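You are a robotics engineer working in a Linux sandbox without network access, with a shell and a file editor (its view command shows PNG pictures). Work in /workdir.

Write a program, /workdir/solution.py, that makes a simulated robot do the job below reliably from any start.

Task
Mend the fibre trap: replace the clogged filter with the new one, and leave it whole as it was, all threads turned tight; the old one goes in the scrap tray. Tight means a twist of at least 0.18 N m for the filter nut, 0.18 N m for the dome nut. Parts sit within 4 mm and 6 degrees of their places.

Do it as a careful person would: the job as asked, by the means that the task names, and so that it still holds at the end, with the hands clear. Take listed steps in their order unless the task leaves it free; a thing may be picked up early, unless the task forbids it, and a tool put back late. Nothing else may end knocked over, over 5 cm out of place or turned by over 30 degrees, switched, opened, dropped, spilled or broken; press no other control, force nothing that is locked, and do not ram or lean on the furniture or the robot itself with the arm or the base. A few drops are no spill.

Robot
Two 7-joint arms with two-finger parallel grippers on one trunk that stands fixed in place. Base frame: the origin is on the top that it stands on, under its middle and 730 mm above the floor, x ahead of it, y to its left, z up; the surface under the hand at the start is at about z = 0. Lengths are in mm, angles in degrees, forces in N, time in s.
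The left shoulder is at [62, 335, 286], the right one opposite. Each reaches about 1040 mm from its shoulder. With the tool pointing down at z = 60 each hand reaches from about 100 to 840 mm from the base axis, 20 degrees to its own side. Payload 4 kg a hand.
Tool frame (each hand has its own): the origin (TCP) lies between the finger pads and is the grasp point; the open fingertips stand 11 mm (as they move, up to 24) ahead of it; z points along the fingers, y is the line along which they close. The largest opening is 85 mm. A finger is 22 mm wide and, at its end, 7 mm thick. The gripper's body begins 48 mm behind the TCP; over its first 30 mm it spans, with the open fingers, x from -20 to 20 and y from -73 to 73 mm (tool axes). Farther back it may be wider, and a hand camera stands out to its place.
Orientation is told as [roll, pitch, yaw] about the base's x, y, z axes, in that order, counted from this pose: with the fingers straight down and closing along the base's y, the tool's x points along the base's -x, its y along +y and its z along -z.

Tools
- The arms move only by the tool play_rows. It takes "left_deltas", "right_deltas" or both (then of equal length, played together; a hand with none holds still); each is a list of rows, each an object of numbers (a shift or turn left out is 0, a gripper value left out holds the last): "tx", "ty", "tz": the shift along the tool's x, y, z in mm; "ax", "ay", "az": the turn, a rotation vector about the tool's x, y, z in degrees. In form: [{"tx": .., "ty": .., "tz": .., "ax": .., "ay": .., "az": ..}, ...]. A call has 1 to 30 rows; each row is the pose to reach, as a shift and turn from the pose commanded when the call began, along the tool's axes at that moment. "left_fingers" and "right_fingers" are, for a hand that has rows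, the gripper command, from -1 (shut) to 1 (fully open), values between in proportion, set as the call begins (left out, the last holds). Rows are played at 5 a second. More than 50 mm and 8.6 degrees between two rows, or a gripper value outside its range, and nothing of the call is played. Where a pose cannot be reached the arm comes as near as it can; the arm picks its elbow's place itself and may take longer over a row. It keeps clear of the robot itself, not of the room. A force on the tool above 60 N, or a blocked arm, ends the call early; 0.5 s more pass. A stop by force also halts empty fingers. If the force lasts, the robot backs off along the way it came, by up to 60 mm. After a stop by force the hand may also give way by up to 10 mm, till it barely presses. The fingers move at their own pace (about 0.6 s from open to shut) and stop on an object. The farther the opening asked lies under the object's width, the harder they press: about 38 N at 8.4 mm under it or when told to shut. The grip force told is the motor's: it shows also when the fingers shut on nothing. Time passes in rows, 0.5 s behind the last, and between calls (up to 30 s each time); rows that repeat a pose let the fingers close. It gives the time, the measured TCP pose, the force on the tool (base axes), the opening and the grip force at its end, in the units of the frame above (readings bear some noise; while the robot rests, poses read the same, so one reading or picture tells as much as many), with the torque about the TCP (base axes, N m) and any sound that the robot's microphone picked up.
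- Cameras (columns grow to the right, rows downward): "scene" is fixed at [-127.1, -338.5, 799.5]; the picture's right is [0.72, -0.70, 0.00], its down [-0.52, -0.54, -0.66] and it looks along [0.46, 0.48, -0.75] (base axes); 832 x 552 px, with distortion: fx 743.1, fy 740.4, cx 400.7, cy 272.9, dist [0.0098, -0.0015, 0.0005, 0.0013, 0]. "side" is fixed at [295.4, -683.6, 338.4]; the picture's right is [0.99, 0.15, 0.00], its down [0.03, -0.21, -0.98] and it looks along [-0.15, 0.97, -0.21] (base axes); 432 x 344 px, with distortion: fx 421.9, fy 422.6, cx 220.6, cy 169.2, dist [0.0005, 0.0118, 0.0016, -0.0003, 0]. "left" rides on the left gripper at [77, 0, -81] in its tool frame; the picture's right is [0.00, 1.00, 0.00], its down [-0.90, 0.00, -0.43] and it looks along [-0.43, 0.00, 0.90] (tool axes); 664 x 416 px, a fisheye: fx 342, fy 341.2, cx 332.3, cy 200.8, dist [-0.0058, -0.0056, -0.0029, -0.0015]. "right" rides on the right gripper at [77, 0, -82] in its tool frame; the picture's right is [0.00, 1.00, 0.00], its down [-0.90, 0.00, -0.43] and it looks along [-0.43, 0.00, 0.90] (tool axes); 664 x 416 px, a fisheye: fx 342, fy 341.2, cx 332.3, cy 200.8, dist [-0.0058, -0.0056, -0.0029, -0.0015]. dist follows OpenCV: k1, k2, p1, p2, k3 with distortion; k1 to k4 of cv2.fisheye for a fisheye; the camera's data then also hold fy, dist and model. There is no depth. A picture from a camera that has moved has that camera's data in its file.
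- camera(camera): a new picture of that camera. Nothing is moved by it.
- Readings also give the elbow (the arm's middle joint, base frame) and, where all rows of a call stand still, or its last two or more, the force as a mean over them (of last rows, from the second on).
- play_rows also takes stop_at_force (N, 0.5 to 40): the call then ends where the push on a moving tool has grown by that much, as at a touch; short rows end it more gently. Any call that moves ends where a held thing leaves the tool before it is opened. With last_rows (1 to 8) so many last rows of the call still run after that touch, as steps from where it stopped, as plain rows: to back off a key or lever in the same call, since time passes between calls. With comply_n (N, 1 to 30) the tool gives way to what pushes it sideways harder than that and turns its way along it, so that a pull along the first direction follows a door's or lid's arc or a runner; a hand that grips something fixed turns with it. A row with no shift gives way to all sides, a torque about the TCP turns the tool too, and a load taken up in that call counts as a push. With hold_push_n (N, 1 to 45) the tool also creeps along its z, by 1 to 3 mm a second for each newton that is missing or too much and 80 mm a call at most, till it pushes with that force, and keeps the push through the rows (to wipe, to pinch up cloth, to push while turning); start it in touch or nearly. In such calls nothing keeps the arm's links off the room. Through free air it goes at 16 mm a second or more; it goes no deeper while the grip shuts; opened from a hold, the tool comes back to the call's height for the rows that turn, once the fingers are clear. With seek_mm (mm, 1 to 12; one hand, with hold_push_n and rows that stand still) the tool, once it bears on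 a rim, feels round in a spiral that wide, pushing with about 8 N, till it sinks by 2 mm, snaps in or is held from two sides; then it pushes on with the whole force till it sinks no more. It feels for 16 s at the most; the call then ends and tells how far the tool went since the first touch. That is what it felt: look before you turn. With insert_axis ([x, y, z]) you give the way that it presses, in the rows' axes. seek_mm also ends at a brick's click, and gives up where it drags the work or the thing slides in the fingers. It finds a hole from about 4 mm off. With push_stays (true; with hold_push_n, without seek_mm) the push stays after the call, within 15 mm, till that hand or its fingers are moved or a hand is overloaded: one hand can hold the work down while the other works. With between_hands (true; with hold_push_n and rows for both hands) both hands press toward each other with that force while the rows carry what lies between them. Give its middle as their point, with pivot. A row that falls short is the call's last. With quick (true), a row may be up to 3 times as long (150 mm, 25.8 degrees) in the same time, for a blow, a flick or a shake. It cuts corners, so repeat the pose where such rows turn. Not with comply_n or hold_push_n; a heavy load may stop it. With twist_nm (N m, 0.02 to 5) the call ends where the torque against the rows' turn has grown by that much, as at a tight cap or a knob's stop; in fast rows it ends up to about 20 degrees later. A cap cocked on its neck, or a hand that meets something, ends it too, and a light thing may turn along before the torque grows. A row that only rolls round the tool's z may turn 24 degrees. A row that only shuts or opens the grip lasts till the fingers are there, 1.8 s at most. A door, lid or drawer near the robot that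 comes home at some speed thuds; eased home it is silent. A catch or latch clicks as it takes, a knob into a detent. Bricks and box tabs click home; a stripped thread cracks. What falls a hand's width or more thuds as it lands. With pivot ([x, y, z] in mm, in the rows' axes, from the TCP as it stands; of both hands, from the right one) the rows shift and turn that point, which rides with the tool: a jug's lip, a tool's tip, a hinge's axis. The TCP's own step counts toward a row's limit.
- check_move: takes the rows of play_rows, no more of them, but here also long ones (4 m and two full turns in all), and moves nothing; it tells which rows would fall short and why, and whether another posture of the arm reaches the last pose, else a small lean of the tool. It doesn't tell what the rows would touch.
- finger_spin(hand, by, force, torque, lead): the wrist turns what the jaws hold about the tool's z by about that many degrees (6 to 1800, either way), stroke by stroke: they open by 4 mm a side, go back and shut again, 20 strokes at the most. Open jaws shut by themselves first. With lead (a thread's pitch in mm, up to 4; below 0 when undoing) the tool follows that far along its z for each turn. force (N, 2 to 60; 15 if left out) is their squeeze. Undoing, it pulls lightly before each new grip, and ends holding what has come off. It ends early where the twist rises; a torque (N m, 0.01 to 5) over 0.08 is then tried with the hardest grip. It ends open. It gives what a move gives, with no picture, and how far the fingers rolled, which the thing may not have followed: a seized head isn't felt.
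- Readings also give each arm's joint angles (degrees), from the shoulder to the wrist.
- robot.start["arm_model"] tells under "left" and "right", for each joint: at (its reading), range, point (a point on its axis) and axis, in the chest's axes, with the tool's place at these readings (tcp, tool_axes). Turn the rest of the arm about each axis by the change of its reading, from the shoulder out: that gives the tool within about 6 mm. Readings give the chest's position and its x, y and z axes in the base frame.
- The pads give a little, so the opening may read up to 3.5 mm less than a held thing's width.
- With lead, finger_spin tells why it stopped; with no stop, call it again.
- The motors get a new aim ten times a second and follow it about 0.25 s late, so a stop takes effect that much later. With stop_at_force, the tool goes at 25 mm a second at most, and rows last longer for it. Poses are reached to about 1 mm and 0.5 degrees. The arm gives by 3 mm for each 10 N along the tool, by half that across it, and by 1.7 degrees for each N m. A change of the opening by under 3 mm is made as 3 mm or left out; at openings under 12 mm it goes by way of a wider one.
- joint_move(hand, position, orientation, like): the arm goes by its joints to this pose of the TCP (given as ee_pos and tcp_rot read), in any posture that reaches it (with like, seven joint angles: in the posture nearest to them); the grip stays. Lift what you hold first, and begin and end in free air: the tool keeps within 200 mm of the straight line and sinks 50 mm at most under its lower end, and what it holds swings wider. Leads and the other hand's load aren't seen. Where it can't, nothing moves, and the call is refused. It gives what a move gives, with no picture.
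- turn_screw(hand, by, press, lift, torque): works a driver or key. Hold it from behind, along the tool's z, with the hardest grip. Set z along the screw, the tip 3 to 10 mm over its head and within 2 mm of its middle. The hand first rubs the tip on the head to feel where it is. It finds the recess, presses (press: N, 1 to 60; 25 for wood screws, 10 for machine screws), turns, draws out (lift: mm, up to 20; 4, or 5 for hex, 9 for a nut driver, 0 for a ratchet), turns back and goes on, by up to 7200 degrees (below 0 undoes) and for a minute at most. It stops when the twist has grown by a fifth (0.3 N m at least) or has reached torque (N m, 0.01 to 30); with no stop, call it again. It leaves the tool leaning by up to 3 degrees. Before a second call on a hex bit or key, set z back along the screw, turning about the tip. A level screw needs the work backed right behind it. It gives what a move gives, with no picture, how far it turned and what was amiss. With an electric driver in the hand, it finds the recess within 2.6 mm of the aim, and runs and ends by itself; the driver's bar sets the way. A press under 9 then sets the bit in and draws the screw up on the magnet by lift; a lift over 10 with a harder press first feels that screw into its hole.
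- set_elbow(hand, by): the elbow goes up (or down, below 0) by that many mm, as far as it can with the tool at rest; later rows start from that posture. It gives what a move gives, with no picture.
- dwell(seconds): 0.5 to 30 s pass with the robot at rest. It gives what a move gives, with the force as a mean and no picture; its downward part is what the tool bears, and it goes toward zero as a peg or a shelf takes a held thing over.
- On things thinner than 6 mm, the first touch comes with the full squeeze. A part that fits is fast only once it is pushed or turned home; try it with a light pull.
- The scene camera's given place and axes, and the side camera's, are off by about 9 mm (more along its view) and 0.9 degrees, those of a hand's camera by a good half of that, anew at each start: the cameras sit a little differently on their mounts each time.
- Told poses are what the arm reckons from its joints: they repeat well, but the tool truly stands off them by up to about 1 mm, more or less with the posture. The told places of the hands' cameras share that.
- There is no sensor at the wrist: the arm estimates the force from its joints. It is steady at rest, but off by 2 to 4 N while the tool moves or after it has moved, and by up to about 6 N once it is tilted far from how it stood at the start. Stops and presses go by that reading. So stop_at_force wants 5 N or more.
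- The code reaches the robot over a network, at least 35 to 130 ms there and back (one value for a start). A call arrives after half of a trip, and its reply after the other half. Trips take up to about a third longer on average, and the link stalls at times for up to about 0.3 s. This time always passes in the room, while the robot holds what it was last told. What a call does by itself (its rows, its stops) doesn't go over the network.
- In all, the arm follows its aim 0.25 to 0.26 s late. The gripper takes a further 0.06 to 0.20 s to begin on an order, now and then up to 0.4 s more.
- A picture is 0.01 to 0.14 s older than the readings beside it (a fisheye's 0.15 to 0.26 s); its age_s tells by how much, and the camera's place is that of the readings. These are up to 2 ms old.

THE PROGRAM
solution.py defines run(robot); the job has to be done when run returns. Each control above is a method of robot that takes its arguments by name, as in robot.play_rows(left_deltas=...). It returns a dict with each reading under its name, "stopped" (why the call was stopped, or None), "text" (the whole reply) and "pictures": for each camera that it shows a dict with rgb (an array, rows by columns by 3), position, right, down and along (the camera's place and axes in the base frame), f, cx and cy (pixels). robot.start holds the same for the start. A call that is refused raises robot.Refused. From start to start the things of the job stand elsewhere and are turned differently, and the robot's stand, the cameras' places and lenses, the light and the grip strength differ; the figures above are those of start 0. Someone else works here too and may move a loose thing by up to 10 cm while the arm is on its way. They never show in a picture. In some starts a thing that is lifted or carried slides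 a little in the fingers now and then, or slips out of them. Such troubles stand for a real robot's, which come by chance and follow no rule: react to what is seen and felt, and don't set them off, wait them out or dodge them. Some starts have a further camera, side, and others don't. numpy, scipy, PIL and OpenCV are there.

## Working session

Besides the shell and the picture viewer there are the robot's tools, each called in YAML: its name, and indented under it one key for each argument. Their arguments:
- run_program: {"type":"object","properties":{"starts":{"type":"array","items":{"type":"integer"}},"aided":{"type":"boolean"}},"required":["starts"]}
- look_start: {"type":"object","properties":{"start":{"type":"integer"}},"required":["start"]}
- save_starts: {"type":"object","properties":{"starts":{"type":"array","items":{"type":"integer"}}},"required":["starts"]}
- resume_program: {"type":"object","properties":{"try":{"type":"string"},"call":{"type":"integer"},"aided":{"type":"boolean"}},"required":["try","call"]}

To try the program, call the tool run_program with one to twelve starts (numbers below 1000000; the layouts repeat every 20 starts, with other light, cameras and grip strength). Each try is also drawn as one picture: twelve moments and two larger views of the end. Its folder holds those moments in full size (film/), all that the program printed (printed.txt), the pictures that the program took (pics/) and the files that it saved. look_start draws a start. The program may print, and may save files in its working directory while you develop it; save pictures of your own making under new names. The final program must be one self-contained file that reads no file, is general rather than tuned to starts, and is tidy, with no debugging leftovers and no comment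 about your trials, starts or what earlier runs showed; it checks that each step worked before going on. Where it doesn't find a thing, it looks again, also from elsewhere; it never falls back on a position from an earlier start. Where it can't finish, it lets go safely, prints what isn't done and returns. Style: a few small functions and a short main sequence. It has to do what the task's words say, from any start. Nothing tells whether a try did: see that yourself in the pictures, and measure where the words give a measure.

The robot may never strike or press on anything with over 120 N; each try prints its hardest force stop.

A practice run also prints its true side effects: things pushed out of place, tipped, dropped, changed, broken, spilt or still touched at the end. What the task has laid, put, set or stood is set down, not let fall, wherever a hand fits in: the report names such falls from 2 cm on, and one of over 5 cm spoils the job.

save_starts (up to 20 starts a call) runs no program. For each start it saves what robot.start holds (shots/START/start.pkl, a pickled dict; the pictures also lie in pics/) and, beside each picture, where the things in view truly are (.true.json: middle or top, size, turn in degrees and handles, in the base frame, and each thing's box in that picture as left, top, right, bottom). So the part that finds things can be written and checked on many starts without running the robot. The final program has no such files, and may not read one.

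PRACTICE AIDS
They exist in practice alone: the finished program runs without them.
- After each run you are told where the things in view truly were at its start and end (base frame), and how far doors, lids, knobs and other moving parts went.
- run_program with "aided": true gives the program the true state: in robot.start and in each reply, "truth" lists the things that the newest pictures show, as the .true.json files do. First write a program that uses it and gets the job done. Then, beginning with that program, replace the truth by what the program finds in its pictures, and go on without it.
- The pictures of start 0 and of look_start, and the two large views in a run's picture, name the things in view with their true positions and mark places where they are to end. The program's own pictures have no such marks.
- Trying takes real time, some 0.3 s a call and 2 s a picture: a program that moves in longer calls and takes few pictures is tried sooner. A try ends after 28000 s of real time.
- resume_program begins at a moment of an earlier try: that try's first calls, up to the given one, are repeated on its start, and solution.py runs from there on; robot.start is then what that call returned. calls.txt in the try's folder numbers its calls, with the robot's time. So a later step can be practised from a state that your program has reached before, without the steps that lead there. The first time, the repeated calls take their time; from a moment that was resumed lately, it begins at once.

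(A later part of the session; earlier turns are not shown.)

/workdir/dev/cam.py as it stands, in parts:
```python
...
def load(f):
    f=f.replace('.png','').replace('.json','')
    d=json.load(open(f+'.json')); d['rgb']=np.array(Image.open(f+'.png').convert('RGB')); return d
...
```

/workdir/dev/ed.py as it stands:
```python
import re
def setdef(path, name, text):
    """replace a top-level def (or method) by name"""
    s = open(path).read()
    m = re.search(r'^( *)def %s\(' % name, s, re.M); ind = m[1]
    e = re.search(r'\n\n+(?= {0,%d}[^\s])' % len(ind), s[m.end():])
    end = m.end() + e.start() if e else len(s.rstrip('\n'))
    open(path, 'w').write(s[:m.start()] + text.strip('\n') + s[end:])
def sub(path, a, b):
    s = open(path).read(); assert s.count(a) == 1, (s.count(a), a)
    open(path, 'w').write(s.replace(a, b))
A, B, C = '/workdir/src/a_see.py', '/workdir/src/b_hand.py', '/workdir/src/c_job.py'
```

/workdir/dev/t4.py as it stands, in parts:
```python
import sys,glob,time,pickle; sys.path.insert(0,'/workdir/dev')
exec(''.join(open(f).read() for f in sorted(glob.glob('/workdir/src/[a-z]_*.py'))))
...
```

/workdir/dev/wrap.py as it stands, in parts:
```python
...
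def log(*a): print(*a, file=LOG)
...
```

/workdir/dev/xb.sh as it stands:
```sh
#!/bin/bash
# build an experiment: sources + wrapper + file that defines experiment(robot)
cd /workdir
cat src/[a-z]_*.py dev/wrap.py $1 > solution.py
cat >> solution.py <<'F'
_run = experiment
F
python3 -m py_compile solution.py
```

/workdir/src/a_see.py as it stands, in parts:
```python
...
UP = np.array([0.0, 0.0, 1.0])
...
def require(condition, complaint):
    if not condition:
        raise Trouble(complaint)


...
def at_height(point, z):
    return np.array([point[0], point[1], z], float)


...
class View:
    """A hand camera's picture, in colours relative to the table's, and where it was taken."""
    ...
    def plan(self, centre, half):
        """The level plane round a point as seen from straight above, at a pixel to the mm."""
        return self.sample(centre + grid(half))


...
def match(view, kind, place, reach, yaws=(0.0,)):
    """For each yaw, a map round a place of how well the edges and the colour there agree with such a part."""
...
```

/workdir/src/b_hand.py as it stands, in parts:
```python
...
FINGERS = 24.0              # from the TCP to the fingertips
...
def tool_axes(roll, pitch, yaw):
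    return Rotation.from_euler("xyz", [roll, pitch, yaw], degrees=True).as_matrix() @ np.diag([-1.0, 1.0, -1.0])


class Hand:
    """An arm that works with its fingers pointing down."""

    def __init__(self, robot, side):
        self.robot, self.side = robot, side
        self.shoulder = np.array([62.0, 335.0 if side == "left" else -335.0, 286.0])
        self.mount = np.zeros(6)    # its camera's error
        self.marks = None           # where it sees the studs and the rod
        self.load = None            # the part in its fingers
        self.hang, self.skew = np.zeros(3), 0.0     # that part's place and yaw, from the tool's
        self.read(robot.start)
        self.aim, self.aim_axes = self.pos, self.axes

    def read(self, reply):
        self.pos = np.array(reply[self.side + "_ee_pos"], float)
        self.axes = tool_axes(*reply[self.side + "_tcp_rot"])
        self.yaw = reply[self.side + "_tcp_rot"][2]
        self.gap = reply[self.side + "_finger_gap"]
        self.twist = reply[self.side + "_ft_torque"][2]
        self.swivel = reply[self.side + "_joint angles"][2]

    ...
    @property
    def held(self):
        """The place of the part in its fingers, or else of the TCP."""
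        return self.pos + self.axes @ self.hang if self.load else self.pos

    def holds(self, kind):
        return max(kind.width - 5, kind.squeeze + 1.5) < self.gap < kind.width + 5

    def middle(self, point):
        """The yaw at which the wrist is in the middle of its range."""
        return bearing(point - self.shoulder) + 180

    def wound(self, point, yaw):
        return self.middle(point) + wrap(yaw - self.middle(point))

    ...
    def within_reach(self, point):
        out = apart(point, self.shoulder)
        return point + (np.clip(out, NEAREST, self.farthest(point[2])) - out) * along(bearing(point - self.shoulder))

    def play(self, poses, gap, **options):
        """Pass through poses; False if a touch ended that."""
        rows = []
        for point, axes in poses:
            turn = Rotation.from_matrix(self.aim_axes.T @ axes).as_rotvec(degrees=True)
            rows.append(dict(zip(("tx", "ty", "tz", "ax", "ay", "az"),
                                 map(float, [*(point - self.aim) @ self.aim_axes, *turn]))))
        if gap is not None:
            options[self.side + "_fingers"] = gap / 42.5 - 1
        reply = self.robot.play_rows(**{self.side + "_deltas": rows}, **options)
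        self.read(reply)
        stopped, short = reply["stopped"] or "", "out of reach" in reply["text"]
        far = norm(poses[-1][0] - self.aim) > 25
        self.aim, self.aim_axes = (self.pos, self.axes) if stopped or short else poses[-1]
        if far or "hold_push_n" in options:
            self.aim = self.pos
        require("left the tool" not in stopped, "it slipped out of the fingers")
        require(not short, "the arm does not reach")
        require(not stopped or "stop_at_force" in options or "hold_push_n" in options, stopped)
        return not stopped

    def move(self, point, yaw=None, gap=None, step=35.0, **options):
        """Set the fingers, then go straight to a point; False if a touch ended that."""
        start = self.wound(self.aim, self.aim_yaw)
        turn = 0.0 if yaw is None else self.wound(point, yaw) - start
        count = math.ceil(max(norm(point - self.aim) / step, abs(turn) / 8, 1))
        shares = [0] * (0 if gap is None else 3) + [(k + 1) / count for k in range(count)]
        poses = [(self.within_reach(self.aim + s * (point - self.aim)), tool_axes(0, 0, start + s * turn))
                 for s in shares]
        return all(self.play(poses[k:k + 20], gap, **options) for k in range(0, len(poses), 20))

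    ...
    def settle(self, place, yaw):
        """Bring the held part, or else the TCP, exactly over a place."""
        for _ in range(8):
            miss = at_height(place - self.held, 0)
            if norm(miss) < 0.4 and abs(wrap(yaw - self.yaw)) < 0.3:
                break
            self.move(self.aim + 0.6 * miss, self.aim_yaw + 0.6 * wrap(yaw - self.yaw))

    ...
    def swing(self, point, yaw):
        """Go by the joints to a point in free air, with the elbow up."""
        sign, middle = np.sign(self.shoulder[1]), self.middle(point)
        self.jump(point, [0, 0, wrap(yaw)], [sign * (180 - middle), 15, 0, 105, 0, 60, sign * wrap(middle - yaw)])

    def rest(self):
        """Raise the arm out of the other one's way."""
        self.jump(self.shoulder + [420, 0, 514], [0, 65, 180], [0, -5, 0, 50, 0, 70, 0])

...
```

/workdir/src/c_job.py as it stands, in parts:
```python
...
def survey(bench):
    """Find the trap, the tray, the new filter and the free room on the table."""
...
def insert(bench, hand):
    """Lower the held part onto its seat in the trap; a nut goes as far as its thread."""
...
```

```bash
cd /workdir && grep "truth new filter" runs/033_start48/log.txt | head; grep -n "NEW_FILTER" runs/033_start48/log.txt | head -8 | cut -c1-170; ls shots; python3 - <<'E'
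import json,glob
for s in range(20):
    T={}
    for f in glob.glob(f'shots/{s}/pics/*.true.json'):
        d=json.load(open(f)); 
        for t in (d if isinstance(d,list) else d.get('things',[])):
            if 'centre' in t: T.setdefault(t['name'],t)
    print(s,' | '.join('%s %s'%(k[:10],[int(x) for x in v['centre'][:2]]) for k,v in T.items() if k not in('dome nut','filter nut','filter lid','foam sleeve','clogged filter')))
E
```

```text
      truth new filter [74.0, -227.0, 34.0] yaw -127.0 tilt 0 [0.0, 68.0]
74:   see NEW_FILTER locate r 400 [ 447.21 -195.56   -0.  ] yaw 0.0 q 0.59 d [ 159.8  -125.05   -0.  ] err [373.21  31.44  -0.  ] tyaw -127.0 tilt 0
75:   see NEW_FILTER locate r 400 [643.79  18.86  -0.  ] yaw -0.0 q 0.56 d [356.37  89.38  -0.  ] err [569.79 245.86  -0.  ] tyaw -127.0 tilt 0
76:   see NEW_FILTER locate r 400 [ 444.42 -207.22    0.  ] yaw 0.0 q 0.56 d [ 157.   -136.71    0.  ] err [370.42  19.78   0.  ] tyaw -127.0 tilt 0
77:   see NEW_FILTER locate r 400 [  73.73 -227.59   -0.  ] yaw -0.0 q 0.85 d [-213.68 -157.08   -0.  ] err [-0.27 -0.59 -0.  ] tyaw -127.0 tilt 0
78:   see NEW_FILTER locate r 400 [  73.99 -226.85   -0.  ] yaw -0.0 q 0.92 d [-213.42 -156.34   -0.  ] err [-0.01  0.15 -0.  ] tyaw -127.0 tilt 0
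79:   see NEW_FILTER locate r 400 [ 448.15 -195.23    0.  ] yaw 0.0 q 0.55 d [ 160.73 -124.71    0.  ] err [374.15  31.77   0.  ] tyaw -127.0 tilt 0
80:   see NEW_FILTER locate r 400 [  75.01 -228.15   -0.  ] yaw -0.0 q 0.82 d [-212.4  -157.64   -0.  ] err [ 1.01 -1.15 -0.  ] tyaw -127.0 tilt 0
81:   see NEW_FILTER locate r 400 [  74.78 -227.29   -0.  ] yaw 0.0 q 0.71 d [-212.63 -156.77   -0.  ] err [ 0.78 -0.29 -0.  ] tyaw -127.0 tilt 0
0
1
10
11
12
13
14
15
16
17
18
19
2
3
4
5
6
7
8
9
0 new filter [295, -162] | trap dome [237, 30] | fibre trap [483, -1] | scrap tray [336, 334] | clamp bar [247, -327]
1 new filter [223, -208] | trap dome [237, -20] | scrap tray [364, 250] | fibre trap [484, -125] | clamp bar [247, -377] | heating st [247, -470] | strip hold [247, -443] | insulating [247, -512]
2 new filter [111, -106] | trap dome [237, 30] | fibre trap [528, 110] | scrap tray [240, 245] | clamp bar [247, -327]
3 new filter [129, -193] | trap dome [287, -70] | fibre trap [489, -67] | clamp bar [297, -427] | heating st [297, -520] | strip hold [297, -493] | insulating [297, -562] | scrap tray [274, 129]
4 new filter [97, -179] | trap dome [237, -20] | fibre trap [481, -76] | scrap tray [265, 233] | clamp bar [247, -377]
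5 new filter [198, -135] | trap dome [237, 30] | fibre trap [479, 2] | scrap tray [343, 339]
6 new filter [62, -156] | trap dome [237, -70] | fibre trap [510, -72] | scrap tray [322, 246] | clamp bar [247, -427]
7 new filter [223, -278] | trap dome [237, -20] | fibre trap [494, -84] | clamp bar [247, -377] | scrap tray [374, 275] | heating st [247, -470] | strip hold [247, -443] | insulating [247, -512]
8 new filter [74, -227] | trap dome [287, -70] | fibre trap [551, -107] | scrap tray [296, 233] | clamp bar [297, -427]
9 new filter [164, -124] | trap dome [237, 30] | fibre trap [477, 70] | scrap tray [184, 235] | clamp bar [247, -327]
10 new filter [260, -243] | trap dome [237, -70] | fibre trap [456, -146] | clamp bar [247, -427] | scrap tray [412, 206] | heating st [247, -520] | strip hold [247, -493]
11 new filter [354, -201] | trap dome [337, 30] | fibre trap [576, -12] | clamp bar [347, -327] | scrap tray [374, 255] | strip hold [347, -393] | heating st [347, -420] | insulating [347, -462]
12 new filter [414, -201] | trap dome [287, -20] | fibre trap [506, 74] | scrap tray [221, 202] | clamp bar [297, -377] | strip hold [297, -443] | heating st [297, -470]
13 new filter [92, 63] | trap dome [237, 30] | fibre trap [490, -46] | scrap tray [251, 265]
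14 new filter [161, -261] | trap dome [237, 30] | scrap tray [325, 294] | fibre trap [493, -34] | clamp bar [247, -327]
15 new filter [186, -209] | trap dome [237, 30] | fibre trap [503, 76] | scrap tray [295, 316] | clamp bar [247, -327]
16 new filter [360, -219] | trap dome [337, -20] | scrap tray [313, 293] | clamp bar [347, -377] | fibre trap [610, -53] | strip hold [347, -443] | heating st [347, -470] | insulating [347, -512]
17 new filter [158, -144] | trap dome [287, 30] | fibre trap [568, -54] | scrap tray [291, 297] | clamp bar [297, -327] | strip hold [297, -393] | heating st [297, -420]
18 new filter [225, -219] | trap dome [287, 30] | fibre trap [552, 35] | scrap tray [245, 242] | clamp bar [297, -327] | strip hold [297, -393] | heating st [297, -420] | insulating [297, -462]
19 new filter [376, -86] | trap dome [337, 80] | fibre trap [557, 23] | scrap tray [485, 361] | clamp bar [347, -277] | strip hold [347, -343] | heating st [347, -370]
```

```bash
cd /workdir && ls runs/033_start48/pics | grep png | sed -n 40,62p | tr '\n' ' '; cat runs/033_start40/printed.txt | tail -20 | cut -c1-300
```

```text
550_right.png 553_right.png 557_right.png 559_right.png 574_right.png 585_left.png 596_left.png 601_left.png 603_left.png 615_left.png 625_right.png 627_right.png 630_right.png 632_right.png 640_left.png 649_right.png 651_right.png 654_right.png 656_right.png 665_left.png 676_right.png 678_right.png 681_right.png remove: it slipped out of the fingers
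remove: something is in the way
remove: something is in the way
remove: something is in the way
remove: something is in the way
recover: something is in the way
recover: something is in the way
recover: something is in the way
recover: something is in the way
Not done: remove lid remove sleeve scrap clogged filter refit new filter refit sleeve refit lid refit filter nut refit dome refit right dome nut refit left dome nut
calls 597 t 1252.1 cpu 37
```

View /workdir/runs/033_start48/film.png

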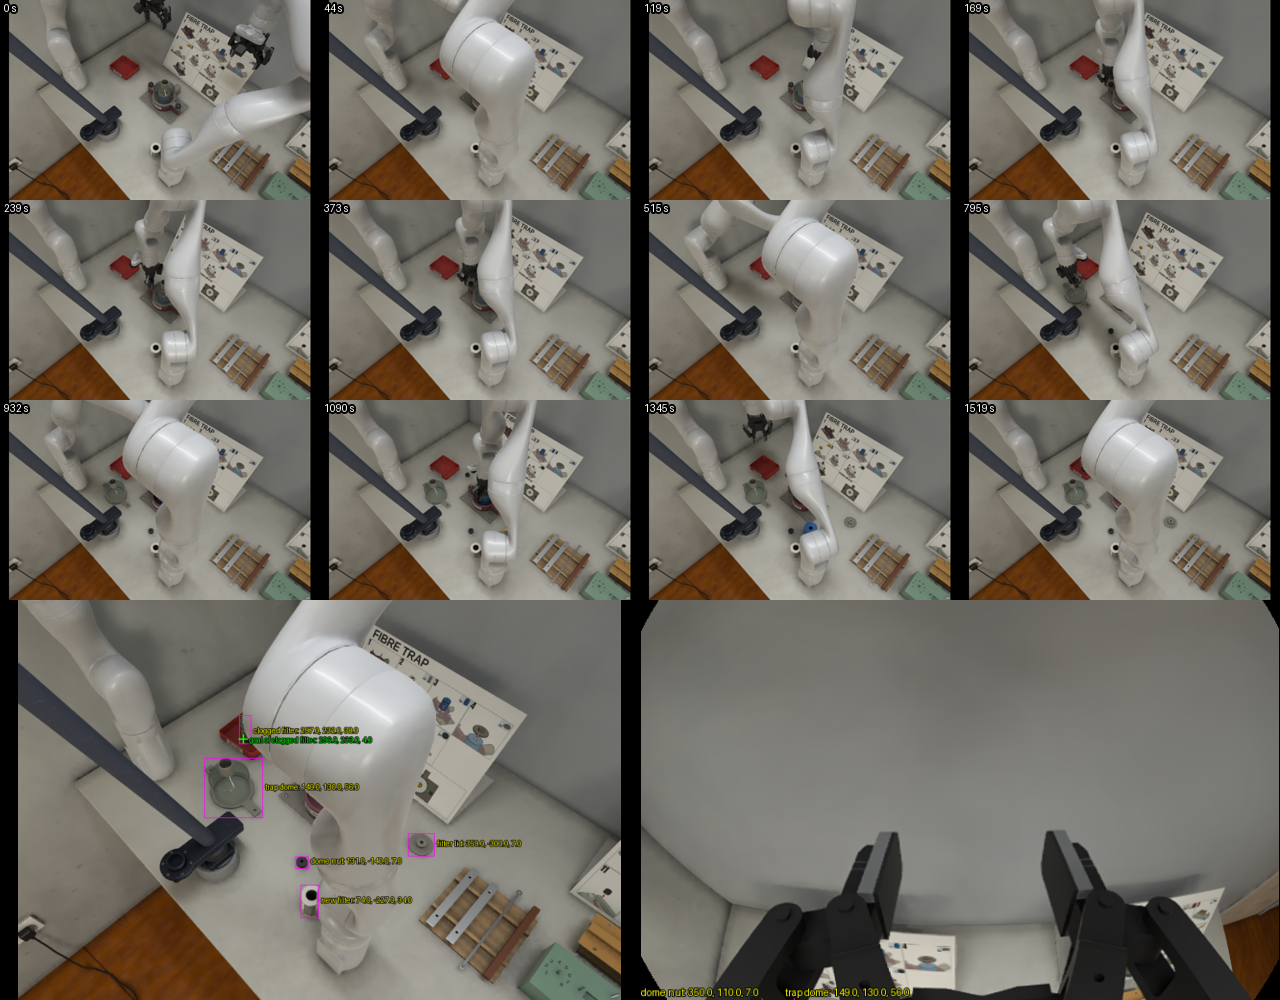

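View /workdir/runs/033_start48/pics/625_right.png

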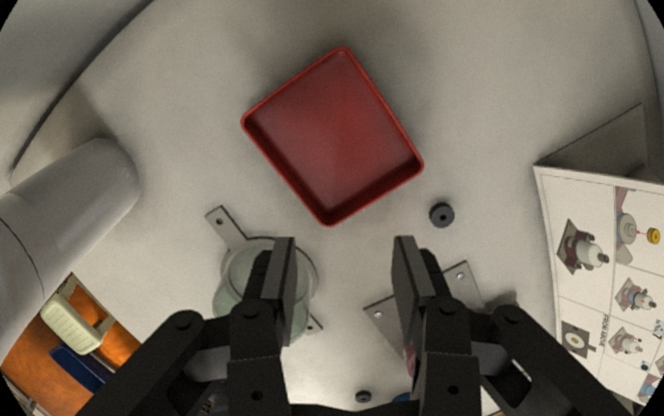

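```bash
cd /workdir && cat dev/z0.py dev/z2.py; echo; cut -c1-190 runs/035_start26/log.txt | sed 's/ j\[.*//; s/'"'"'//g; s/stop_at_force/saf/' | grep -v "truth \(scrap\|fibre\|cla\|str\|hea\|ins\|dome\|new\|trap\|filter nut\)" | head -50
```

```text
def sl(robot, tag, h):
    robot.camera(camera=h.side)
    T = {t['name']: t for t in robot.truth}
    print(tag, h.pos, *[(n[:1] + n.split()[1][0], *map(int, T[n]['centre']), *map(int, T[n]['foot_top_z']), int(T[n]['yaw']), T[n]['tilt']) for n in ('filter lid', 'foam sleeve') if n in T])
def sl(robot, tag, h):
    robot.camera(camera=h.side)
    T = {t['name']: t for t in robot.truth}
    print(tag, h.pos, *[(n[:1] + n.split()[1][0], *map(int, T[n]['centre']), *map(int, T[n]['foot_top_z']), int(T[n]['yaw']), T[n]['tilt']) for n in ('filter lid', 'foam sleeve') if n in T])
def experiment(robot):
    robot.start = robot.dwell(seconds=0.5)
    h = Hand(robot, 'right'); p = h.pos.copy(); A0 = h.aim_axes
    def tilt(ax, deg, dz, piv=85.0):
        R = Rotation.from_rotvec(deg * along(ax), degrees=True).as_matrix()
        c = at_height(p, piv)
        return (c + dz * UP + R @ (p - c), R @ A0)
    h.move(p + 6*UP, step=3); sl(robot, 'up', h)
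    for ax, deg in ((0, 3), (0, 5), (0, 0), (180, 3), (180, 5), (0, 0), (90, 5), (0, 0), (270, 5), (0, 0)):
        h.play([tilt(ax, deg, 6)] * 2, None); sl(robot, 'tilt %d %d' % (ax, deg), h)

      truth foam sleeve [237.0, -70.0, 50.0] yaw -90.0 tilt 0 [16.0, 85.0]
      truth filter lid [238.0, -70.0, 91.0] yaw -90.0 tilt 0 [85.0, 98.0]
#2 t1104.4 R 2x[-0.0, 0.0, -6.0, 0.0]  -> [237.6, -70.3, 120.2] [0.0, -0.1, -90.0] F[0.1, 1.2, 0.1] Tz -0.17 gap 24.0/33.5
      truth foam sleeve [237.0, -70.0, 56.0] yaw -90.0 tilt 0 [22.0, 91.0]
      truth filter lid [238.0, -70.0, 97.0] yaw -90.0 tilt 0 [91.0, 104.0]
#3 camera right
#4 t1105.4 R 2x[-1.5, 0.0, 0.0, -0.0]  -> [237.9, -71.8, 120.7] [0.0, 3.0, -90.0] F[-0.8, 0.7, -0.2] Tz 0.03 gap 24.0/33.5
      truth foam sleeve [237.0, -69.0, 57.0] yaw -90.0 tilt 2 [21.0, 92.0]
      truth filter lid [238.0, -70.0, 98.0] yaw -90.0 tilt 2 [90.0, 106.0]
#5 camera right
#6 t1106.4 R 2x[-1.0, -0.0, 0.0, 0.0]  -> [237.5, -72.6, 120.3] [0.1, 4.9, -90.0] F[-2.3, 3.8, -0.6] Tz 0.08 gap 24.0/34.1
      truth filter lid [238.0, -70.0, 98.0] yaw -90.0 tilt 3 [90.0, 106.0]
#7 camera right
#8 t1107.4 R 2x[2.5, 0.0, 0.1, -0.0]  -> [237.6, -70.5, 120.8] [-0.3, 0.0, -90.0] F[-1.1, 2.7, 1.7] Tz 0.03 gap 24.0/33.8
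      truth foam sleeve [237.0, -70.0, 51.0] yaw -90.0 tilt 0 [16.0, 85.0]
#9 camera right
#10 t1108.4 R 2x[1.5, 0.0, 0.0, -0.0]  -> [237.6, -69.0, 120.6] [-0.2, -2.7, -90.0] F[-0.4, 0.8, 1.7] Tz 0.05 gap 24.0/33.7
      truth filter lid [238.0, -70.0, 98.0] yaw -90.0 tilt 5 [89.0, 107.0]
#11 camera right
#12 t1109.4 R 2x[1.0, 0.0, 0.0, -0.0]  -> [237.5, -68.2, 120.6] [-0.2, -5.2, -90.0] F[-1.4, -1.5, 2.7] Tz -0.04 gap 24.0/33.3
      truth filter lid [237.0, -70.0, 98.0] yaw -90.0 tilt 5 [89.0, 107.0]
#13 camera right
#14 t1110.4 R 2x[-2.5, -0.0, 0.1, 0.0]  -> [237.5, -70.4, 120.7] [-0.1, 0.0, -90.0] F[-2.3, 2.5, 0.9] Tz 0.06 gap 24.0/33.6
      truth filter lid [238.0, -70.0, 98.0] yaw -90.0 tilt 0 [91.0, 105.0]
#15 camera right
#16 t1111.4 R 2x[0.0, 2.5, 0.1, -0.0]  -> [239.4, -70.2, 120.2] [-4.8, -0.1, -89.9] F[-3.0, 1.4, 2.2] Tz 0.12 gap 24.0/33.5
#17 camera right
#18 t1112.5 R 2x[0.0, -2.5, 0.1, 0.0]  -> [237.9, -70.4, 120.4] [-0.2, 0.0, -89.9] F[-1.5, 2.1, -0.3] Tz 0.05 gap 24.0/33.9
#19 camera right
#20 t1113.5 R 2x[0.0, -2.5, 0.1, 0.0]  -> [235.0, -70.5, 120.6] [4.9, 0.0, -89.9] F[-1.2, 0.7, 0.9] Tz 0.01 gap 24.0/34.0
#21 camera right
#22 t1114.5 R 2x[0.0, 2.5, 0.1, -0.0]  -> [237.9, -70.3, 120.6] [0.0, 0.1, -89.8] F[-0.6, 1.2, 1.8] Tz 0.06 gap 24.0/33.7
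#23 camera right
```

```bash
cd /workdir && cut -c1-190 runs/034_start26/log.txt | sed 's/ j\[.*//; s/'"'"'//g; s/stop_at_force/saf/' | grep -v "truth \(scrap\|fibre\|cla\|str\|hea\|ins\|dome\|new\|trap\|filter nut\)" | head -60; ls runs/034_start26/pics runs/035_start26/pics | tr '\n' ' '
```

```text
      truth foam sleeve [237.0, -70.0, 50.0] yaw -90.0 tilt 0 [16.0, 85.0]
      truth filter lid [238.0, -70.0, 91.0] yaw -90.0 tilt 0 [85.0, 98.0]
#2 t1106.0 R 10x[-0.1, 0.0, -30.0, 0.0]  -> [237.7, -70.6, 144.5] [0.0, -0.1, -90.0] F[0.4, 0.1, -0.7] Tz -0.03 gap 24.0/33.5
      truth foam sleeve [237.0, -70.0, 81.0] yaw -90.0 tilt 0 [46.0, 115.0]
      truth filter lid [238.0, -70.0, 122.0] yaw -90.0 tilt 0 [115.0, 128.0]
#3 camera right
      truth clogged filter [237.0, -70.0, 48.0] yaw -90.0 tilt 0 [14.0, 82.0]
#4 t1107.2 R 3x[0.4, 2.0, 0.3, 0.0] {saf: 12} -> [239.6, -70.1, 144.2] [0.0, -0.1, -90.1] F[0.7, 0.1, -0.2] Tz 0.08 gap 24.0/33.8
      truth foam sleeve [240.0, -70.0, 80.0] yaw -90.0 tilt 0 [46.0, 115.0]
      truth filter lid [240.0, -70.0, 121.0] yaw -90.0 tilt 0 [115.0, 128.0]
      truth clogged filter [238.0, -70.0, 48.0] yaw -90.0 tilt 0 [14.0, 82.0]
#5 camera right
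#6 t1108.2 R 2x[0.0, 2.0, 0.0, 0.0] {saf: 12} -> [241.3, -69.8, 144.4] [-0.2, -0.1, -90.0] F[-1.2, -0.4, 0.5] Tz 0.12 gap 24.0/33.6
      truth foam sleeve [240.0, -70.0, 80.0] yaw -90.0 tilt 1 [45.0, 115.0]
      truth filter lid [241.0, -69.0, 121.0] yaw -90.0 tilt 0 [115.0, 128.0]
      truth clogged filter [238.0, -70.0, 48.0] yaw -90.0 tilt 1 [14.0, 82.0]
#7 camera right
#8 t1109.2 R 2x[0.0, 2.0, 0.0, 0.0] {saf: 12} -> [243.5, -70.1, 144.9] [-0.3, -0.1, -90.0] F[-1.3, -0.2, 1.8] Tz 0.04 gap 24.0/33.8
      truth foam sleeve [242.0, -70.0, 80.0] yaw -90.0 tilt 2 [44.0, 116.0]
      truth filter lid [243.0, -70.0, 122.0] yaw -90.0 tilt 0 [115.0, 129.0]
      truth clogged filter [239.0, -70.0, 49.0] yaw -90.0 tilt 2 [14.0, 83.0]
#9 camera right
#10 t1110.4 R 3x[0.0, 3.0, 0.0, 0.0] {saf: 12} -> [246.6, -70.1, 144.5] [-0.3, -0.1, -90.0] F[-1.3, 0.4, 0.9] Tz 0.08 gap 24.0/33.9
      truth foam sleeve [244.0, -70.0, 79.0] yaw -90.0 tilt 4 [43.0, 115.0]
      truth filter lid [247.0, -70.0, 122.0] yaw -90.0 tilt 0 [115.0, 128.0]
      truth clogged filter [240.0, -70.0, 49.0] yaw -90.0 tilt 4 [14.0, 85.0]
#11 camera right
#12 t1111.6 R 3x[0.0, 3.0, 0.0, 0.0] {saf: 12} -> [249.1, -69.8, 144.8] [-0.3, 0.0, -90.1] F[-1.2, -0.5, 3.3] Tz 0.17 gap 24.0/33.2
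      truth foam sleeve [245.0, -70.0, 79.0] yaw -90.0 tilt 6 [41.0, 116.0]
      truth filter lid [249.0, -69.0, 122.0] yaw -90.0 tilt 0 [115.0, 129.0]
      truth clogged filter [241.0, -70.0, 50.0] yaw -90.0 tilt 5 [14.0, 86.0]
#13 camera right
#14 t1113.0 R 4x[0.0, 4.0, 0.0, 0.0] {saf: 12} -> [252.5, -70.0, 145.0] [-0.4, 0.0, -90.1] F[-2.0, 0.0, 4.1] Tz 0.12 gap 24.0/34.3
      truth foam sleeve [247.0, -70.0, 78.0] yaw -90.0 tilt 8 [40.0, 116.0]
      truth filter lid [252.0, -70.0, 122.0] yaw -90.0 tilt 0 [115.0, 129.0]
#15 camera right
#16 t1115.2 R 8x[-0.0, -16.0, 0.0, 0.0]  -> [238.0, -70.4, 143.8] [0.3, 0.1, -90.0] F[1.6, 1.2, -1.0] Tz 0.03 gap 24.0/33.8
      truth foam sleeve [236.0, -70.0, 78.0] yaw -90.0 tilt 3 [42.0, 114.0]
      truth filter lid [238.0, -70.0, 121.0] yaw -90.0 tilt 0 [114.0, 128.0]
#17 camera right
#18 t1116.2 R 2x[0.0, 0.0, -4.0, 0.0]  -> [238.1, -70.0, 148.2] [0.0, 0.1, -90.1] F[0.4, 0.3, -1.2] Tz -0.01 gap 24.0/33.8
      truth foam sleeve [236.0, -70.0, 83.0] yaw -90.0 tilt 3 [47.0, 119.0]
      truth filter lid [238.0, -70.0, 125.0] yaw -90.0 tilt 0 [119.0, 132.0]
#19 camera right
      truth clogged filter [236.0, -70.0, 48.0] yaw -89.0 tilt 0 [14.0, 82.0]
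runs/034_start26/pics: 559_right.json 559_right.png 561_right.json 561_right.png 563_right.json 563_right.png 565_right.json 565_right.png 568_right.json 568_right.png 570_right.json 570_right.png 572_right.json 572_right.png 574_right.json 574_right.png 576_right.json 576_right.png  runs/035_start26/pics: 560_right.json 560_right.png 562_right.json 562_right.png 564_right.json 564_right.png 566_right.json 566_right.png 568_right.json 568_right.png 570_right.json 570_right.png 572_right.json 572_right.png 574_right.json 574_right.png 576_right.json 576_right.png 578_right.json 578_right.png 580_right.json 580_right.png 
```

```bash
cd /workdir && cat > dev/z4.py <<'E'
def experiment(robot):
    L, R = Hand(robot, 'left'), Hand(robot, 'right')
    L.rest(); R.rest()
    c = np.array([287., -70, 0]); P = np.array([74., -227, 0])
    L.swing(at_height(c, 340), L.middle(c)); L.move(at_height(c, 215))
    def chk(h, poses):
        rows = []
        for point, axes in poses:
            turn = Rotation.from_matrix(h.aim_axes.T @ axes).as_rotvec(degrees=True)
            rows.append(dict(zip(("tx", "ty", "tz", "ax", "ay", "az"), map(float, [*(point - h.aim) @ h.aim_axes, *turn]))))
        return robot.r.check_move(left_deltas=rows)['text']
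    import re
    for yaw in (135, 180, 210, 235, 260):
        L.move(at_height(c, 215), yaw)
        for lean in (0, -10, -20, -30):
            A = tool_axes(0, lean, yaw)
            t = chk(L, [(at_height(c, 215), A)] + [(at_height(P, z), A) for z in (215, 160, 110, 66)])
            log(yaw, lean, ' '.join(l for l in t.split('\n') if not l.startswith(('left_', 'right_', 'chest', 't:')))[:700])
E
dev/xb.sh dev/z4.py
```

```text
(no output)
```

run_program:
  starts: [8]
  aided: true

```text
start 8: the program ran to its end; ended at 29 s after 29 calls; force stops 0; side effects: none; picture: runs/037_start8/film.png
truly, at the start (base frame, mm): new filter middle [74.0, -227.0, 34.0], turned -127.0 degrees; foam sleeve middle [287.0, -70.0, 51.0], turned -90.0 degrees; filter lid middle [287.0, -70.0, 92.0], turned -90.0 degrees; trap dome middle [287.0, -70.0, 106.0], turned -90.0 degrees; filter nut middle [287.0, -70.0, 105.0], turned -90.0 degrees; dome nut middle [287.0, 18.0, 63.0], turned -90.0 degrees; dome nut middle [287.0, -158.0, 63.0], turned -90.0 degrees; scrap tray top [296.0, 233.0, 4.0], turned -86.0 degrees; fibre trap leaflet middle [551.0, -107.0, 133.0], turned -92.0 degrees; scrap tray middle [296.0, 233.0, 15.0], turned -86.0 degrees; clamp bar middle [297.0, -427.0, 21.0], turned 0.0 degrees
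truly, at the end (base frame, mm): new filter middle [74.0, -227.0, 34.0], turned -127.0 degrees; foam sleeve middle [287.0, -70.0, 51.0], turned -90.0 degrees; filter lid middle [287.0, -70.0, 92.0], turned -90.0 degrees; trap dome middle [287.0, -70.0, 106.0], turned -90.0 degrees; filter nut middle [287.0, -70.0, 105.0], turned -90.0 degrees; dome nut middle [287.0, 18.0, 63.0], turned -90.0 degrees; dome nut middle [287.0, -158.0, 63.0], turned -90.0 degrees; scrap tray top [296.0, 233.0, 4.0], turned -86.0 degrees; fibre trap leaflet middle [551.0, -107.0, 133.0], turned -92.0 degrees; scrap tray middle [296.0, 233.0, 15.0], turned -86.0 degrees; clamp bar middle [297.0, -427.0, 21.0], turned 0.0 degrees; clamp bar middle [297.0, -475.0, 21.0], turned 0.0 degrees
calls 9 t 28.5 cpu 0
```

```bash
cd /workdir && grep -v truth runs/037_start8/log.txt | sed 's/the arm would/taw/g' | cut -c1-560 | head -34
```

```text
#1 t7.6 L joint_move  -> [482.1, 335.3, 799.7] [0.3, 64.9, -179.8] F[-2.0, 0.8, -0.1] Tz -0.02 gap 85.1/0.0 j[0, 52, 1]
#2 t15.7 R joint_move  -> [482.0, -335.0, 799.6] [0.4, 65.0, -179.7] F[1.3, 0.5, -2.9] Tz -0.14 gap 85.1/0.1 j[1, 53, 1]
#3 t19.8 L joint_move  -> [286.9, -70.3, 339.8] [0.1, -0.1, 119.1] F[0.0, -1.3, -0.6] Tz -0.02 gap 85.1/0.0 j[24, 75, 8]
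#4 t21.2 L 4x[0.0, 0.0, 125.0, 0.0]  -> [286.9, -69.8, 214.7] [0.1, -0.2, 119.2] F[0.9, 0.5, -0.1] Tz 0.08 gap 85.1/0.1 j[23, 92, 11]
#5 t22.1 L 2x[0.2, 0.0, -0.3, -15.9]  -> [286.9, -70.0, 215.2] [0.2, 0.0, 134.9] F[-0.1, 1.5, -0.6] Tz 0.16 gap 85.1/0.1 j[26, 92, -3]
135 0 left hand would fall short: row 2, 3, 4, 5 (row 2: taw meet the other arm; short by 40.0 mm and 0.0 degrees; no clear posture reaches the last pose from here; it does with the tool turned by [-15.0, 0.0, 0.0] degrees about the base axes)
135 -10 left hand would fall short: row 2, 3, 4, 5 (row 2: taw meet the other arm; short by 48.0 mm and 0.0 degrees; no clear posture reaches the last pose from here; it does with the tool turned by [-15.0, 0.0, 2.0] degrees about the base axes)
135 -20 left hand would fall short: row 2, 3, 4, 5 (row 2: taw meet the other arm; short by 51.0 mm and 0.0 degrees; no clear posture reaches the last pose from here; it does with the tool turned by [-29.0, -1.0, 7.0] degrees about the base axes)
135 -30 left hand would fall short: row 2, 3, 4, 5 (row 2: taw meet the other arm; short by 51.0 mm and 0.0 degrees; no clear posture reaches the last pose from here)
#6 t24.0 L 6x[0.0, 0.0, 0.0, -45.0]  -> [287.1, -69.7, 215.6] [0.0, -0.2, -179.9] F[-2.4, 1.0, -1.9] Tz 0.07 gap 85.1/0.0 j[38, 92, -42]
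180 0 left hand would fall short: row 2, 3, 4, 5 (row 2: taw meet the other arm; short by 40.0 mm and 0.0 degrees; no clear posture reaches the last pose from here; it does with the tool turned by [-30.0, 0.0, 0.0] degrees about the base axes)
180 -10 left hand would fall short: row 2, 3, 4, 5 (row 2: taw meet the other arm; short by 34.0 mm and 0.0 degrees; no clear posture reaches the last pose from here; it does with the tool turned by [-30.0, 0.0, 5.0] degrees about the base axes)
180 -20 left hand would fall short: row 2, 3, 4, 5 (row 2: taw meet the other arm; short by 29.0 mm and 0.0 degrees; no clear posture reaches the last pose from here; it does with the tool turned by [-28.0, 0.0, 10.0] degrees about the base axes)
180 -30 left hand would fall short: row 2, 3, 4, 5 (row 2: taw meet the other arm; short by 23.0 mm and 0.0 degrees; no clear posture reaches the last pose from here; it does with the tool turned by [-26.0, 0.0, 15.0] degrees about the base axes)
#7 t25.5 L 4x[0.0, 0.0, 0.0, -30.0]  -> [287.5, -69.8, 215.5] [0.0, 0.1, -149.7] F[-0.3, -0.6, -2.4] Tz 0.04 gap 85.1/0.0 j[45, 92, -69]
210 0 left hand would fall short: row 2, 3, 4, 5 (row 2: taw meet the other arm; short by 11.0 mm and 0.0 degrees; no clear posture reaches the last pose from here; it does with the tool turned by [-13.0, -8.0, 0.0] degrees about the base axes)
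210 -10 every row is in reach
210 -20 every row is in reach
210 -30 every row is in reach
#8 t27.0 L 4x[0.0, 0.0, 0.0, -25.0]  -> [286.7, -70.4, 215.5] [0.1, 0.1, -125.1] F[0.1, 0.0, -3.4] Tz -0.02 gap 85.1/0.1 j[52, 92, -90]
235 0 left hand would fall short: row 2, 3, 4, 5 (row 2: taw meet the other arm; short by 26.0 mm and 0.0 degrees; no clear posture reaches the last pose from here; it does with the tool turned by [3.0, -15.0, 0.0] degrees about the base axes)
235 -10 left hand would fall short: row 2, 3, 4, 5 (row 2: taw meet the other arm; short by 7.0 mm and 0.0 degrees; another posture of the arm reaches the last pose)
235 -20 every row is in reach
235 -30 every row is in reach
#9 t28.5 L 4x[0.0, 0.0, 0.0, -25.0]  -> [286.9, -70.4, 215.2] [0.2, 0.0, -99.8] F[-0.7, -0.8, -1.9] Tz 0.1 gap 85.1/0.1 j[58, 93, -112]
260 0 left hand would fall short: row 2, 3, 4, 5 (row 2: taw meet the other arm; short by 32.0 mm and 0.0 degrees; no clear posture reaches the last pose from here; it does with the tool turned by [-3.0, -15.0, 0.0] degrees about the base axes)
260 -10 left hand would fall short: row 3, 4, 5 (row 3: taw meet the robot's body; short by 54.0 mm and 0.0 degrees; another posture of the arm reaches the last pose)
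260 -20 every row is in reach
260 -30 every row is in reach
```

```bash
cd /workdir && cat > dev/slips.py <<'E'
import re,sys,glob,numpy as np
TN={'left dome nut':'dome nut','right dome nut':'dome nut','dome':'trap dome','filter nut':'filter nut','lid':'filter lid','sleeve':'foam sleeve','clogged filter':'clogged filter','new filter':'new filter'}
for f in sys.argv[1:]:
    load=None; last=None; out=[]; pos=None; T=0; n=0
    for l in open(f+'/log.txt'):
        m=re.match(r'>> lift (left|right) (.*) @',l)
        if m: load=TN[m[2]]; last=None; t0=None; n+=1; continue
        m=re.match(r'#(\d+) t([\d.]+) .*-> \[(.*?)\] \[(.*?)\].* gap ([\d.]+)/([\d.]+)',l)
        if m:
            call=int(m[1]); t=float(m[2]); pos=np.array(eval(m[3])); rot=eval(m[4]); gap=float(m[5])
            if load and t0 is None: t0=t
            elif load and ("'gap'" in l or gap<5):
                if gap<5: out.append('%s OUT #%d +%.0fs z%.0f'%(load,call,t-t0,pos[2]))
                T+=t-t0; load=None
            continue
        m=re.match(r'\s+truth (.*?) \[(.*?)\] yaw (\S+) tilt (\S+)',l)
        if m and load==m[1] and pos is not None:
            c=np.array(eval(m[2]))
            if np.hypot(*(c-pos)[:2])>25: continue
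            a=np.radians(rot[2]); d=c-pos
            rel=np.array([d[0]*np.cos(a)+d[1]*np.sin(a),d[2],float(m[3])-rot[2],float(m[4])])
            if last is not None:
                e=rel-last; e[2]=(e[2]+180)%360-180
                if (abs(e)>[3,2.4,2.9,2.5]).any(): out.append('%s #%d +%.0fs x%.0f z%.0f yaw%.0f tilt%.0f'%(load,call,t-t0,*e))
            last=rel
    print(f[5:],'lifts',n,'carry %.0fs:'%T,'; '.join(out))
E
python3 dev/slips.py runs/033_start* runs/030_start26 runs/032_start26
```

```text
033_start40 lifts 5 carry 91s: dome nut #168 +8s x-0 z-1 yaw-12 tilt0; dome nut OUT #175 +16s z133; dome nut #302 +10s x0 z0 yaw-10 tilt0; filter lid #597 +158s x-20 z13 yaw-0 tilt65
033_start41 lifts 5 carry 101s: filter lid #591 +154s x-21 z12 yaw1 tilt65
033_start42 lifts 3 carry 57s: trap dome #361 +50s x0 z-2 yaw-4 tilt0; trap dome #444 +176s x-1 z-1 yaw-5 tilt0
033_start43 lifts 5 carry 92s: dome nut #167 +8s x0 z0 yaw-7 tilt0; filter lid #565 +161s x-19 z14 yaw3 tilt65
033_start44 lifts 5 carry 109s: filter lid #635 +177s x-21 z12 yaw-0 tilt65
033_start45 lifts 3 carry 49s: 
033_start47 lifts 12 carry 231s: 
033_start48 lifts 7 carry 180s: 
033_start49 lifts 5 carry 110s: filter lid #618 +199s x-20 z13 yaw-1 tilt65
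033_start50 lifts 5 carry 104s: filter lid #613 +160s x-22 z13 yaw-0 tilt65
033_start51 lifts 5 carry 108s: filter lid #595 +155s x-21 z13 yaw-1 tilt65
033_start52 lifts 5 carry 110s: filter lid #603 +180s x-20 z12 yaw1 tilt65
030_start26 lifts 9 carry 274s: foam sleeve #124 +7s x-0 z0 yaw-3 tilt0; new filter #216 +6s x-0 z0 yaw4 tilt0; trap dome #506 +19s x0 z-2 yaw3 tilt0; trap dome #513 +41s x0 z2 yaw3 tilt2; trap dome #515 +52s x3 z1 yaw1 tilt6
032_start26 lifts 3 carry 81s: dome nut #216 +2s x0 z0 yaw5 tilt0; dome nut #220 +6s x-1 z-1 yaw8 tilt-1
```

```bash
cd /workdir && cp -r src dev/src_v1 && python3 - <<'E'
import sys; sys.path.insert(0,'dev')
from ed import *
# ---- hand
sub(B,'''    """An arm that works with its fingers pointing down."""''','''    """An arm that works with its fingers pointing down, or leaning about the line along which they close."""''')
sub(B,'''        self.load = None            # the part in its fingers
''','''        self.lean = 0.0             # the pitch that it keeps in its moves
        self.load = None            # the part in its fingers
''')
setdef(B,'held','''    def held(self):
        """The place of the part in its fingers, or else the point a finger's length above their tips."""
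        if self.load:
            return self.pos + self.axes @ self.hang
        return self.pos + FINGERS * (self.axes[:, 2] + UP) - 11 * abs(self.axes[2, 0]) * UP''')
setdef(B,'holds','''    def holds(self, kind):
        """Whether the opening fits such a part. One that is gripped softly may squash."""
        return kind.width - (8 if kind.squeeze else 5) < self.gap < kind.width + 5''')
setdef(B,'play','''    def rows(self, poses):
        rows = []
        for point, axes in poses:
            turn = Rotation.from_matrix(self.aim_axes.T @ axes).as_rotvec(degrees=True)
            rows.append(dict(zip(("tx", "ty", "tz", "ax", "ay", "az"),
                                 map(float, [*(point - self.aim) @ self.aim_axes, *turn]))))
        return {self.side + "_deltas": rows}

    def reaches(self, via, point, yaw, lean):
        """Whether the arm could turn at one point, and then go over another and down to it."""
        yaws = np.linspace(self.wound(self.aim, self.aim_yaw), self.wound(point, yaw), 5)
        poses = [(via, tool_axes(0, lean, turn)) for turn in yaws]
        poses += [(at_height(point, z), poses[-1][1]) for z in (via[2], point[2])]
        return "every row is in reach" in self.robot.check_move(**self.rows(poses))["text"]

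    def play(self, poses, gap, **options):
        """Pass through poses; False if a touch ended that."""
        if gap is not None:
            options[self.side + "_fingers"] = gap / 42.5 - 1
        reply = self.robot.play_rows(**self.rows(poses), **options)
        self.read(reply)
        stopped, short = reply["stopped"] or "", "out of reach" in reply["text"]
        far = norm(poses[-1][0] - self.aim) > 25
        self.aim, self.aim_axes = (self.pos, self.axes) if stopped or short else poses[-1]
        if far or "hold_push_n" in options:
            self.aim = self.pos
        require("left the tool" not in stopped, "it slipped out of the fingers")
        require(not short, "the arm does not reach")
        require(not stopped or "stop_at_force" in options or "hold_push_n" in options, stopped)
        return not stopped''')
setdef(B,'move','''    def move(self, point, yaw=None, gap=None, step=35.0, **options):
        """Set the fingers, then go straight to a point; False if a touch ended that."""
        start = np.array([0, math.degrees(math.asin(self.aim_axes[2, 0])), self.wound(self.aim, self.aim_yaw)])
        turn = np.array([0, self.lean, start[2] if yaw is None else self.wound(point, yaw)]) - start
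        count = math.ceil(max(norm(point - self.aim) / step, norm(turn) / 8, 1))
        shares = [0] * (0 if gap is None else 3) + [(k + 1) / count for k in range(count)]
        poses = [(self.within_reach(self.aim + s * (point - self.aim)), tool_axes(*start + s * turn)) for s in shares]
        return all(self.play(poses[k:k + 20], gap, **options) for k in range(0, len(poses), 20))''')
setdef(B,'seek','''    def rock(self, angle):
        """Tip the held part both ways about the middle of its underside."""
        place = self.aim + self.aim_axes @ self.hang
        turns = [tool_axes(0, self.lean + share * angle, self.aim_yaw) for share in (1, 1, 1, 0, -1, -1, -1, 0)]
        self.play([(place - axes @ self.hang, axes) for axes in turns], None)

    def seek(self):
        """Feel round for the hole under the held part, and push it in."""
        down = [float(v) for v in -UP @ self.aim_axes]
        self.play([(self.aim, self.aim_axes)] * 2, None, hold_push_n=8, seek_mm=5, insert_axis=down)''')
sub(B,'''"""Bring the held part, or else the TCP, exactly over a place."""''','''"""Bring the held part, or else the fingers, exactly over a place."""''')
sub(B,'''        self.read(reply)
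        self.aim, self.aim_axes = (self.pos, self.axes) if reply["stopped"] else (point, tool_axes(*orientation))
''','''        self.read(reply)
        self.lean = 0.0
        self.aim, self.aim_axes = (self.pos, self.axes) if reply["stopped"] else (point, tool_axes(*orientation))
''')
E
python3 - <<'E'
import sys,json,pickle,glob; sys.path.insert(0,'/workdir/dev')
import numpy as np
from PIL import Image
exec(open('/workdir/src/a_see.py').read())
def load(f,mount):
    d=json.load(open(f.replace('.png','.json'))); d['rgb']=np.array(Image.open(f).convert('RGB')); return View(d,mount)
print(json.load(open('/workdir/runs/033_start48/pics/625_right.json')))
S=pickle.load(open('/workdir/runs/033_start48/survey.pkl','rb'))
v=load('/workdir/runs/033_start48/pics/625_right.png',S['mounts'][1])
p=v.plan(np.array([296.,233,30]),70)
np.set_printoptions(precision=2,suppress=True,linewidth=200)
print((p[::14,::14,0]/p[::14,::14,1]))
E
```

```text
{'position': [337.9, 299.7, 296.7], 'right': [0.8652, -0.5012, 0.0039], 'down': [-0.4542, -0.7806, 0.4293], 'along': [-0.2121, -0.3733, -0.9031], 'f': 342.0, 'cx': 332.3, 'cy': 200.8, 'fy': 341.2, 'dist': [-0.0058, -0.0056, -0.0029, -0.0015], 'model': 'fisheye', 'age_s': 0.22}
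[[1.   1.02 1.1  1.06 1.03 1.03 1.03 1.01 1.02 1.01 1.01]
 [1.   1.01 6.69 4.98 5.36 4.4  4.89 4.52 4.92 2.62 1.  ]
 [1.   1.01 4.36 1.6  1.84 1.93 2.05 1.93 1.74 2.47 1.  ]
 [0.99 1.02 4.1  1.71 1.85 2.08 2.12 2.08 1.8  2.28 1.  ]
 [1.   1.02 4.   1.7  1.85 2.19 2.23 2.15 1.91 1.96 1.  ]
 [1.   1.08 3.28 1.77 1.86 2.03 2.33 2.17 1.89 1.52 1.01]
 [1.   1.24 2.88 1.78 1.87 2.09 2.33 2.29 2.07 1.13 1.  ]
 [1.   1.53 2.08 1.77 2.01 2.22 2.2  2.38 2.1  1.04 1.03]
 [0.99 2.02 1.79 1.8  2.   2.15 2.11 2.08 2.06 1.02 1.01]
 [1.   1.63 2.88 2.21 2.43 2.27 2.15 1.95 1.87 1.01 1.01]
 [1.   1.   1.01 1.01 1.03 1.05 1.05 1.08 1.05 1.02 1.02]]
```

```bash
cd /workdir && grep -h "   load \(sleeve\|clogged\|new\)" runs/033_start4[78]/log.txt runs/030_start26/log.txt | cut -c1-130; grep -h "   load dome" runs/033_start*/log.txt | awk 'NR%3==0' | head -14 | cut -c1-130
```

```text
   load sleeve hang [ 0.97  0.56 67.8 ] skew -89.90 free [ 0.78  0.5  67.96] share 0.63 gap 57.3
   load sleeve hang [ 0.61  0.27 67.8 ] skew -89.90 free [ 0.15  0.4  68.24] share 0.66 gap 57.3
   load clogged filter hang [-0.37  0.58 66.5 ] skew -89.90 free [-2.68  0.47 68.41] share 0.78 gap 44.1
   load clogged filter hang [-0.5   0.48 66.5 ] skew -89.90 free [-2.79  0.45 68.49] share 0.77 gap 44.1
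   load new filter hang [-0.96  0.17 66.3 ] skew 120.00 free [-3.12  0.24 68.26] share 0.74 gap 42.5
   load new filter hang [-0.88  0.28 66.3 ] skew 120.00 free [-2.6   0.41 68.39] share 0.62 gap 42.5
   load new filter hang [ 0.1   0.22 66.3 ] skew 120.00 free [-2.62  0.23 68.78] share 0.72 gap 42.5
   load sleeve hang [-0.65  0.31 68.1 ] skew -90.00 free [-0.56  0.32 67.98] share 0.61 gap 57.1
   load sleeve hang [-1.04 -0.11 68.1 ] skew -90.00 free [-1.23 -0.09 68.31] share 0.67 gap 57.1
   load clogged filter hang [-0.51  1.39 66.3 ] skew 89.90 free [-1.05  1.38 66.78] share 0.72 gap 44.0
   load clogged filter hang [ 0.65  1.35 66.3 ] skew 89.90 free [-0.78  1.63 67.66] share 0.76 gap 44.0
   load sleeve hang [ 0.38  0.12 67.9 ] skew -89.90 free [ 0.03  0.15 68.22] share 0.68 gap 56.8
   load sleeve hang [-0.57  0.02 67.9 ] skew -89.90 free [-1.24  0.01 68.54] share 0.71 gap 56.8
   load clogged filter hang [ 1.25  0.53 65.5 ] skew 90.40 free [-0.17  0.45 66.85] share 0.79 gap 44.0
   load clogged filter hang [ 0.7   0.95 65.5 ] skew 90.40 free [-0.48  0.93 66.71] share 0.71 gap 44.0
   load new filter hang [ 0.17  0.34 65.9 ] skew -149.70 free [-2.02  0.19 67.46] share 0.71 gap 41.6
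   load new filter hang [ 0.32  0.17 65.9 ] skew -149.70 free [-2.02  0.32 67.64] share 0.62 gap 40.8
   load sleeve hang [-0.57 -1.03 67.8 ] skew 120.00 free [-0.55 -1.02 67.8 ] share 0.56 gap 54.0
   load sleeve hang [ 0.52  0.72 67.8 ] skew 120.00 free [ 0.66  0.7  67.64] share 0.52 gap 54.4
   load dome hang [  0.11   0.03 108.71] skew -89.87 free [  0.06   0.06 108.81] share 0.78 gap 34.0
   load dome hang [  0.02   0.08 107.9 ] skew -90.09 free [  1.42  -0.29 107.27] share 0.25 gap 33.8
   load dome hang [  0.02   0.08 107.9 ] skew -90.09 free [  1.33  -0.9  107.44] share 0.25 gap 33.8
   load dome hang [  0.02   0.08 107.9 ] skew -90.09 free [  0.36  -0.15 107.7 ] share 0.27 gap 33.8
   load dome hang [ -0.08   0.28 108.05] skew -89.94 free [ -0.09   0.29 108.05] share 0.76 gap 34.0
   load dome hang [  0.41   0.32 108.5 ] skew -89.85 free [  1.22   0.65 107.65] share 0.25 gap 34.0
   load dome hang [  6.9    7.15 110.12] skew -90.46 free [  6.97   7.33 109.84] share 0.45 gap 34.0
   load dome hang [  7.42   6.57 110.41] skew -90.55 free [  7.38   6.59 110.56] share 0.46 gap 34.0
   load dome hang [  0.35   0.46 107.76] skew -89.62 free [  0.33   0.47 107.8 ] share 0.77 gap 33.9
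   load dome hang [  0.07   1.1  107.97] skew -90.52 free [  0.1    1.1  107.95] share 0.72 gap 33.9
   load dome hang [  0.88   1.05 108.16] skew -89.55 free [  0.91   1.05 108.09] share 0.83 gap 34.0
   load dome hang [ -0.35   1.19 108.4 ] skew -90.05 free [ -0.35   1.18 108.41] share 0.81 gap 33.9
```

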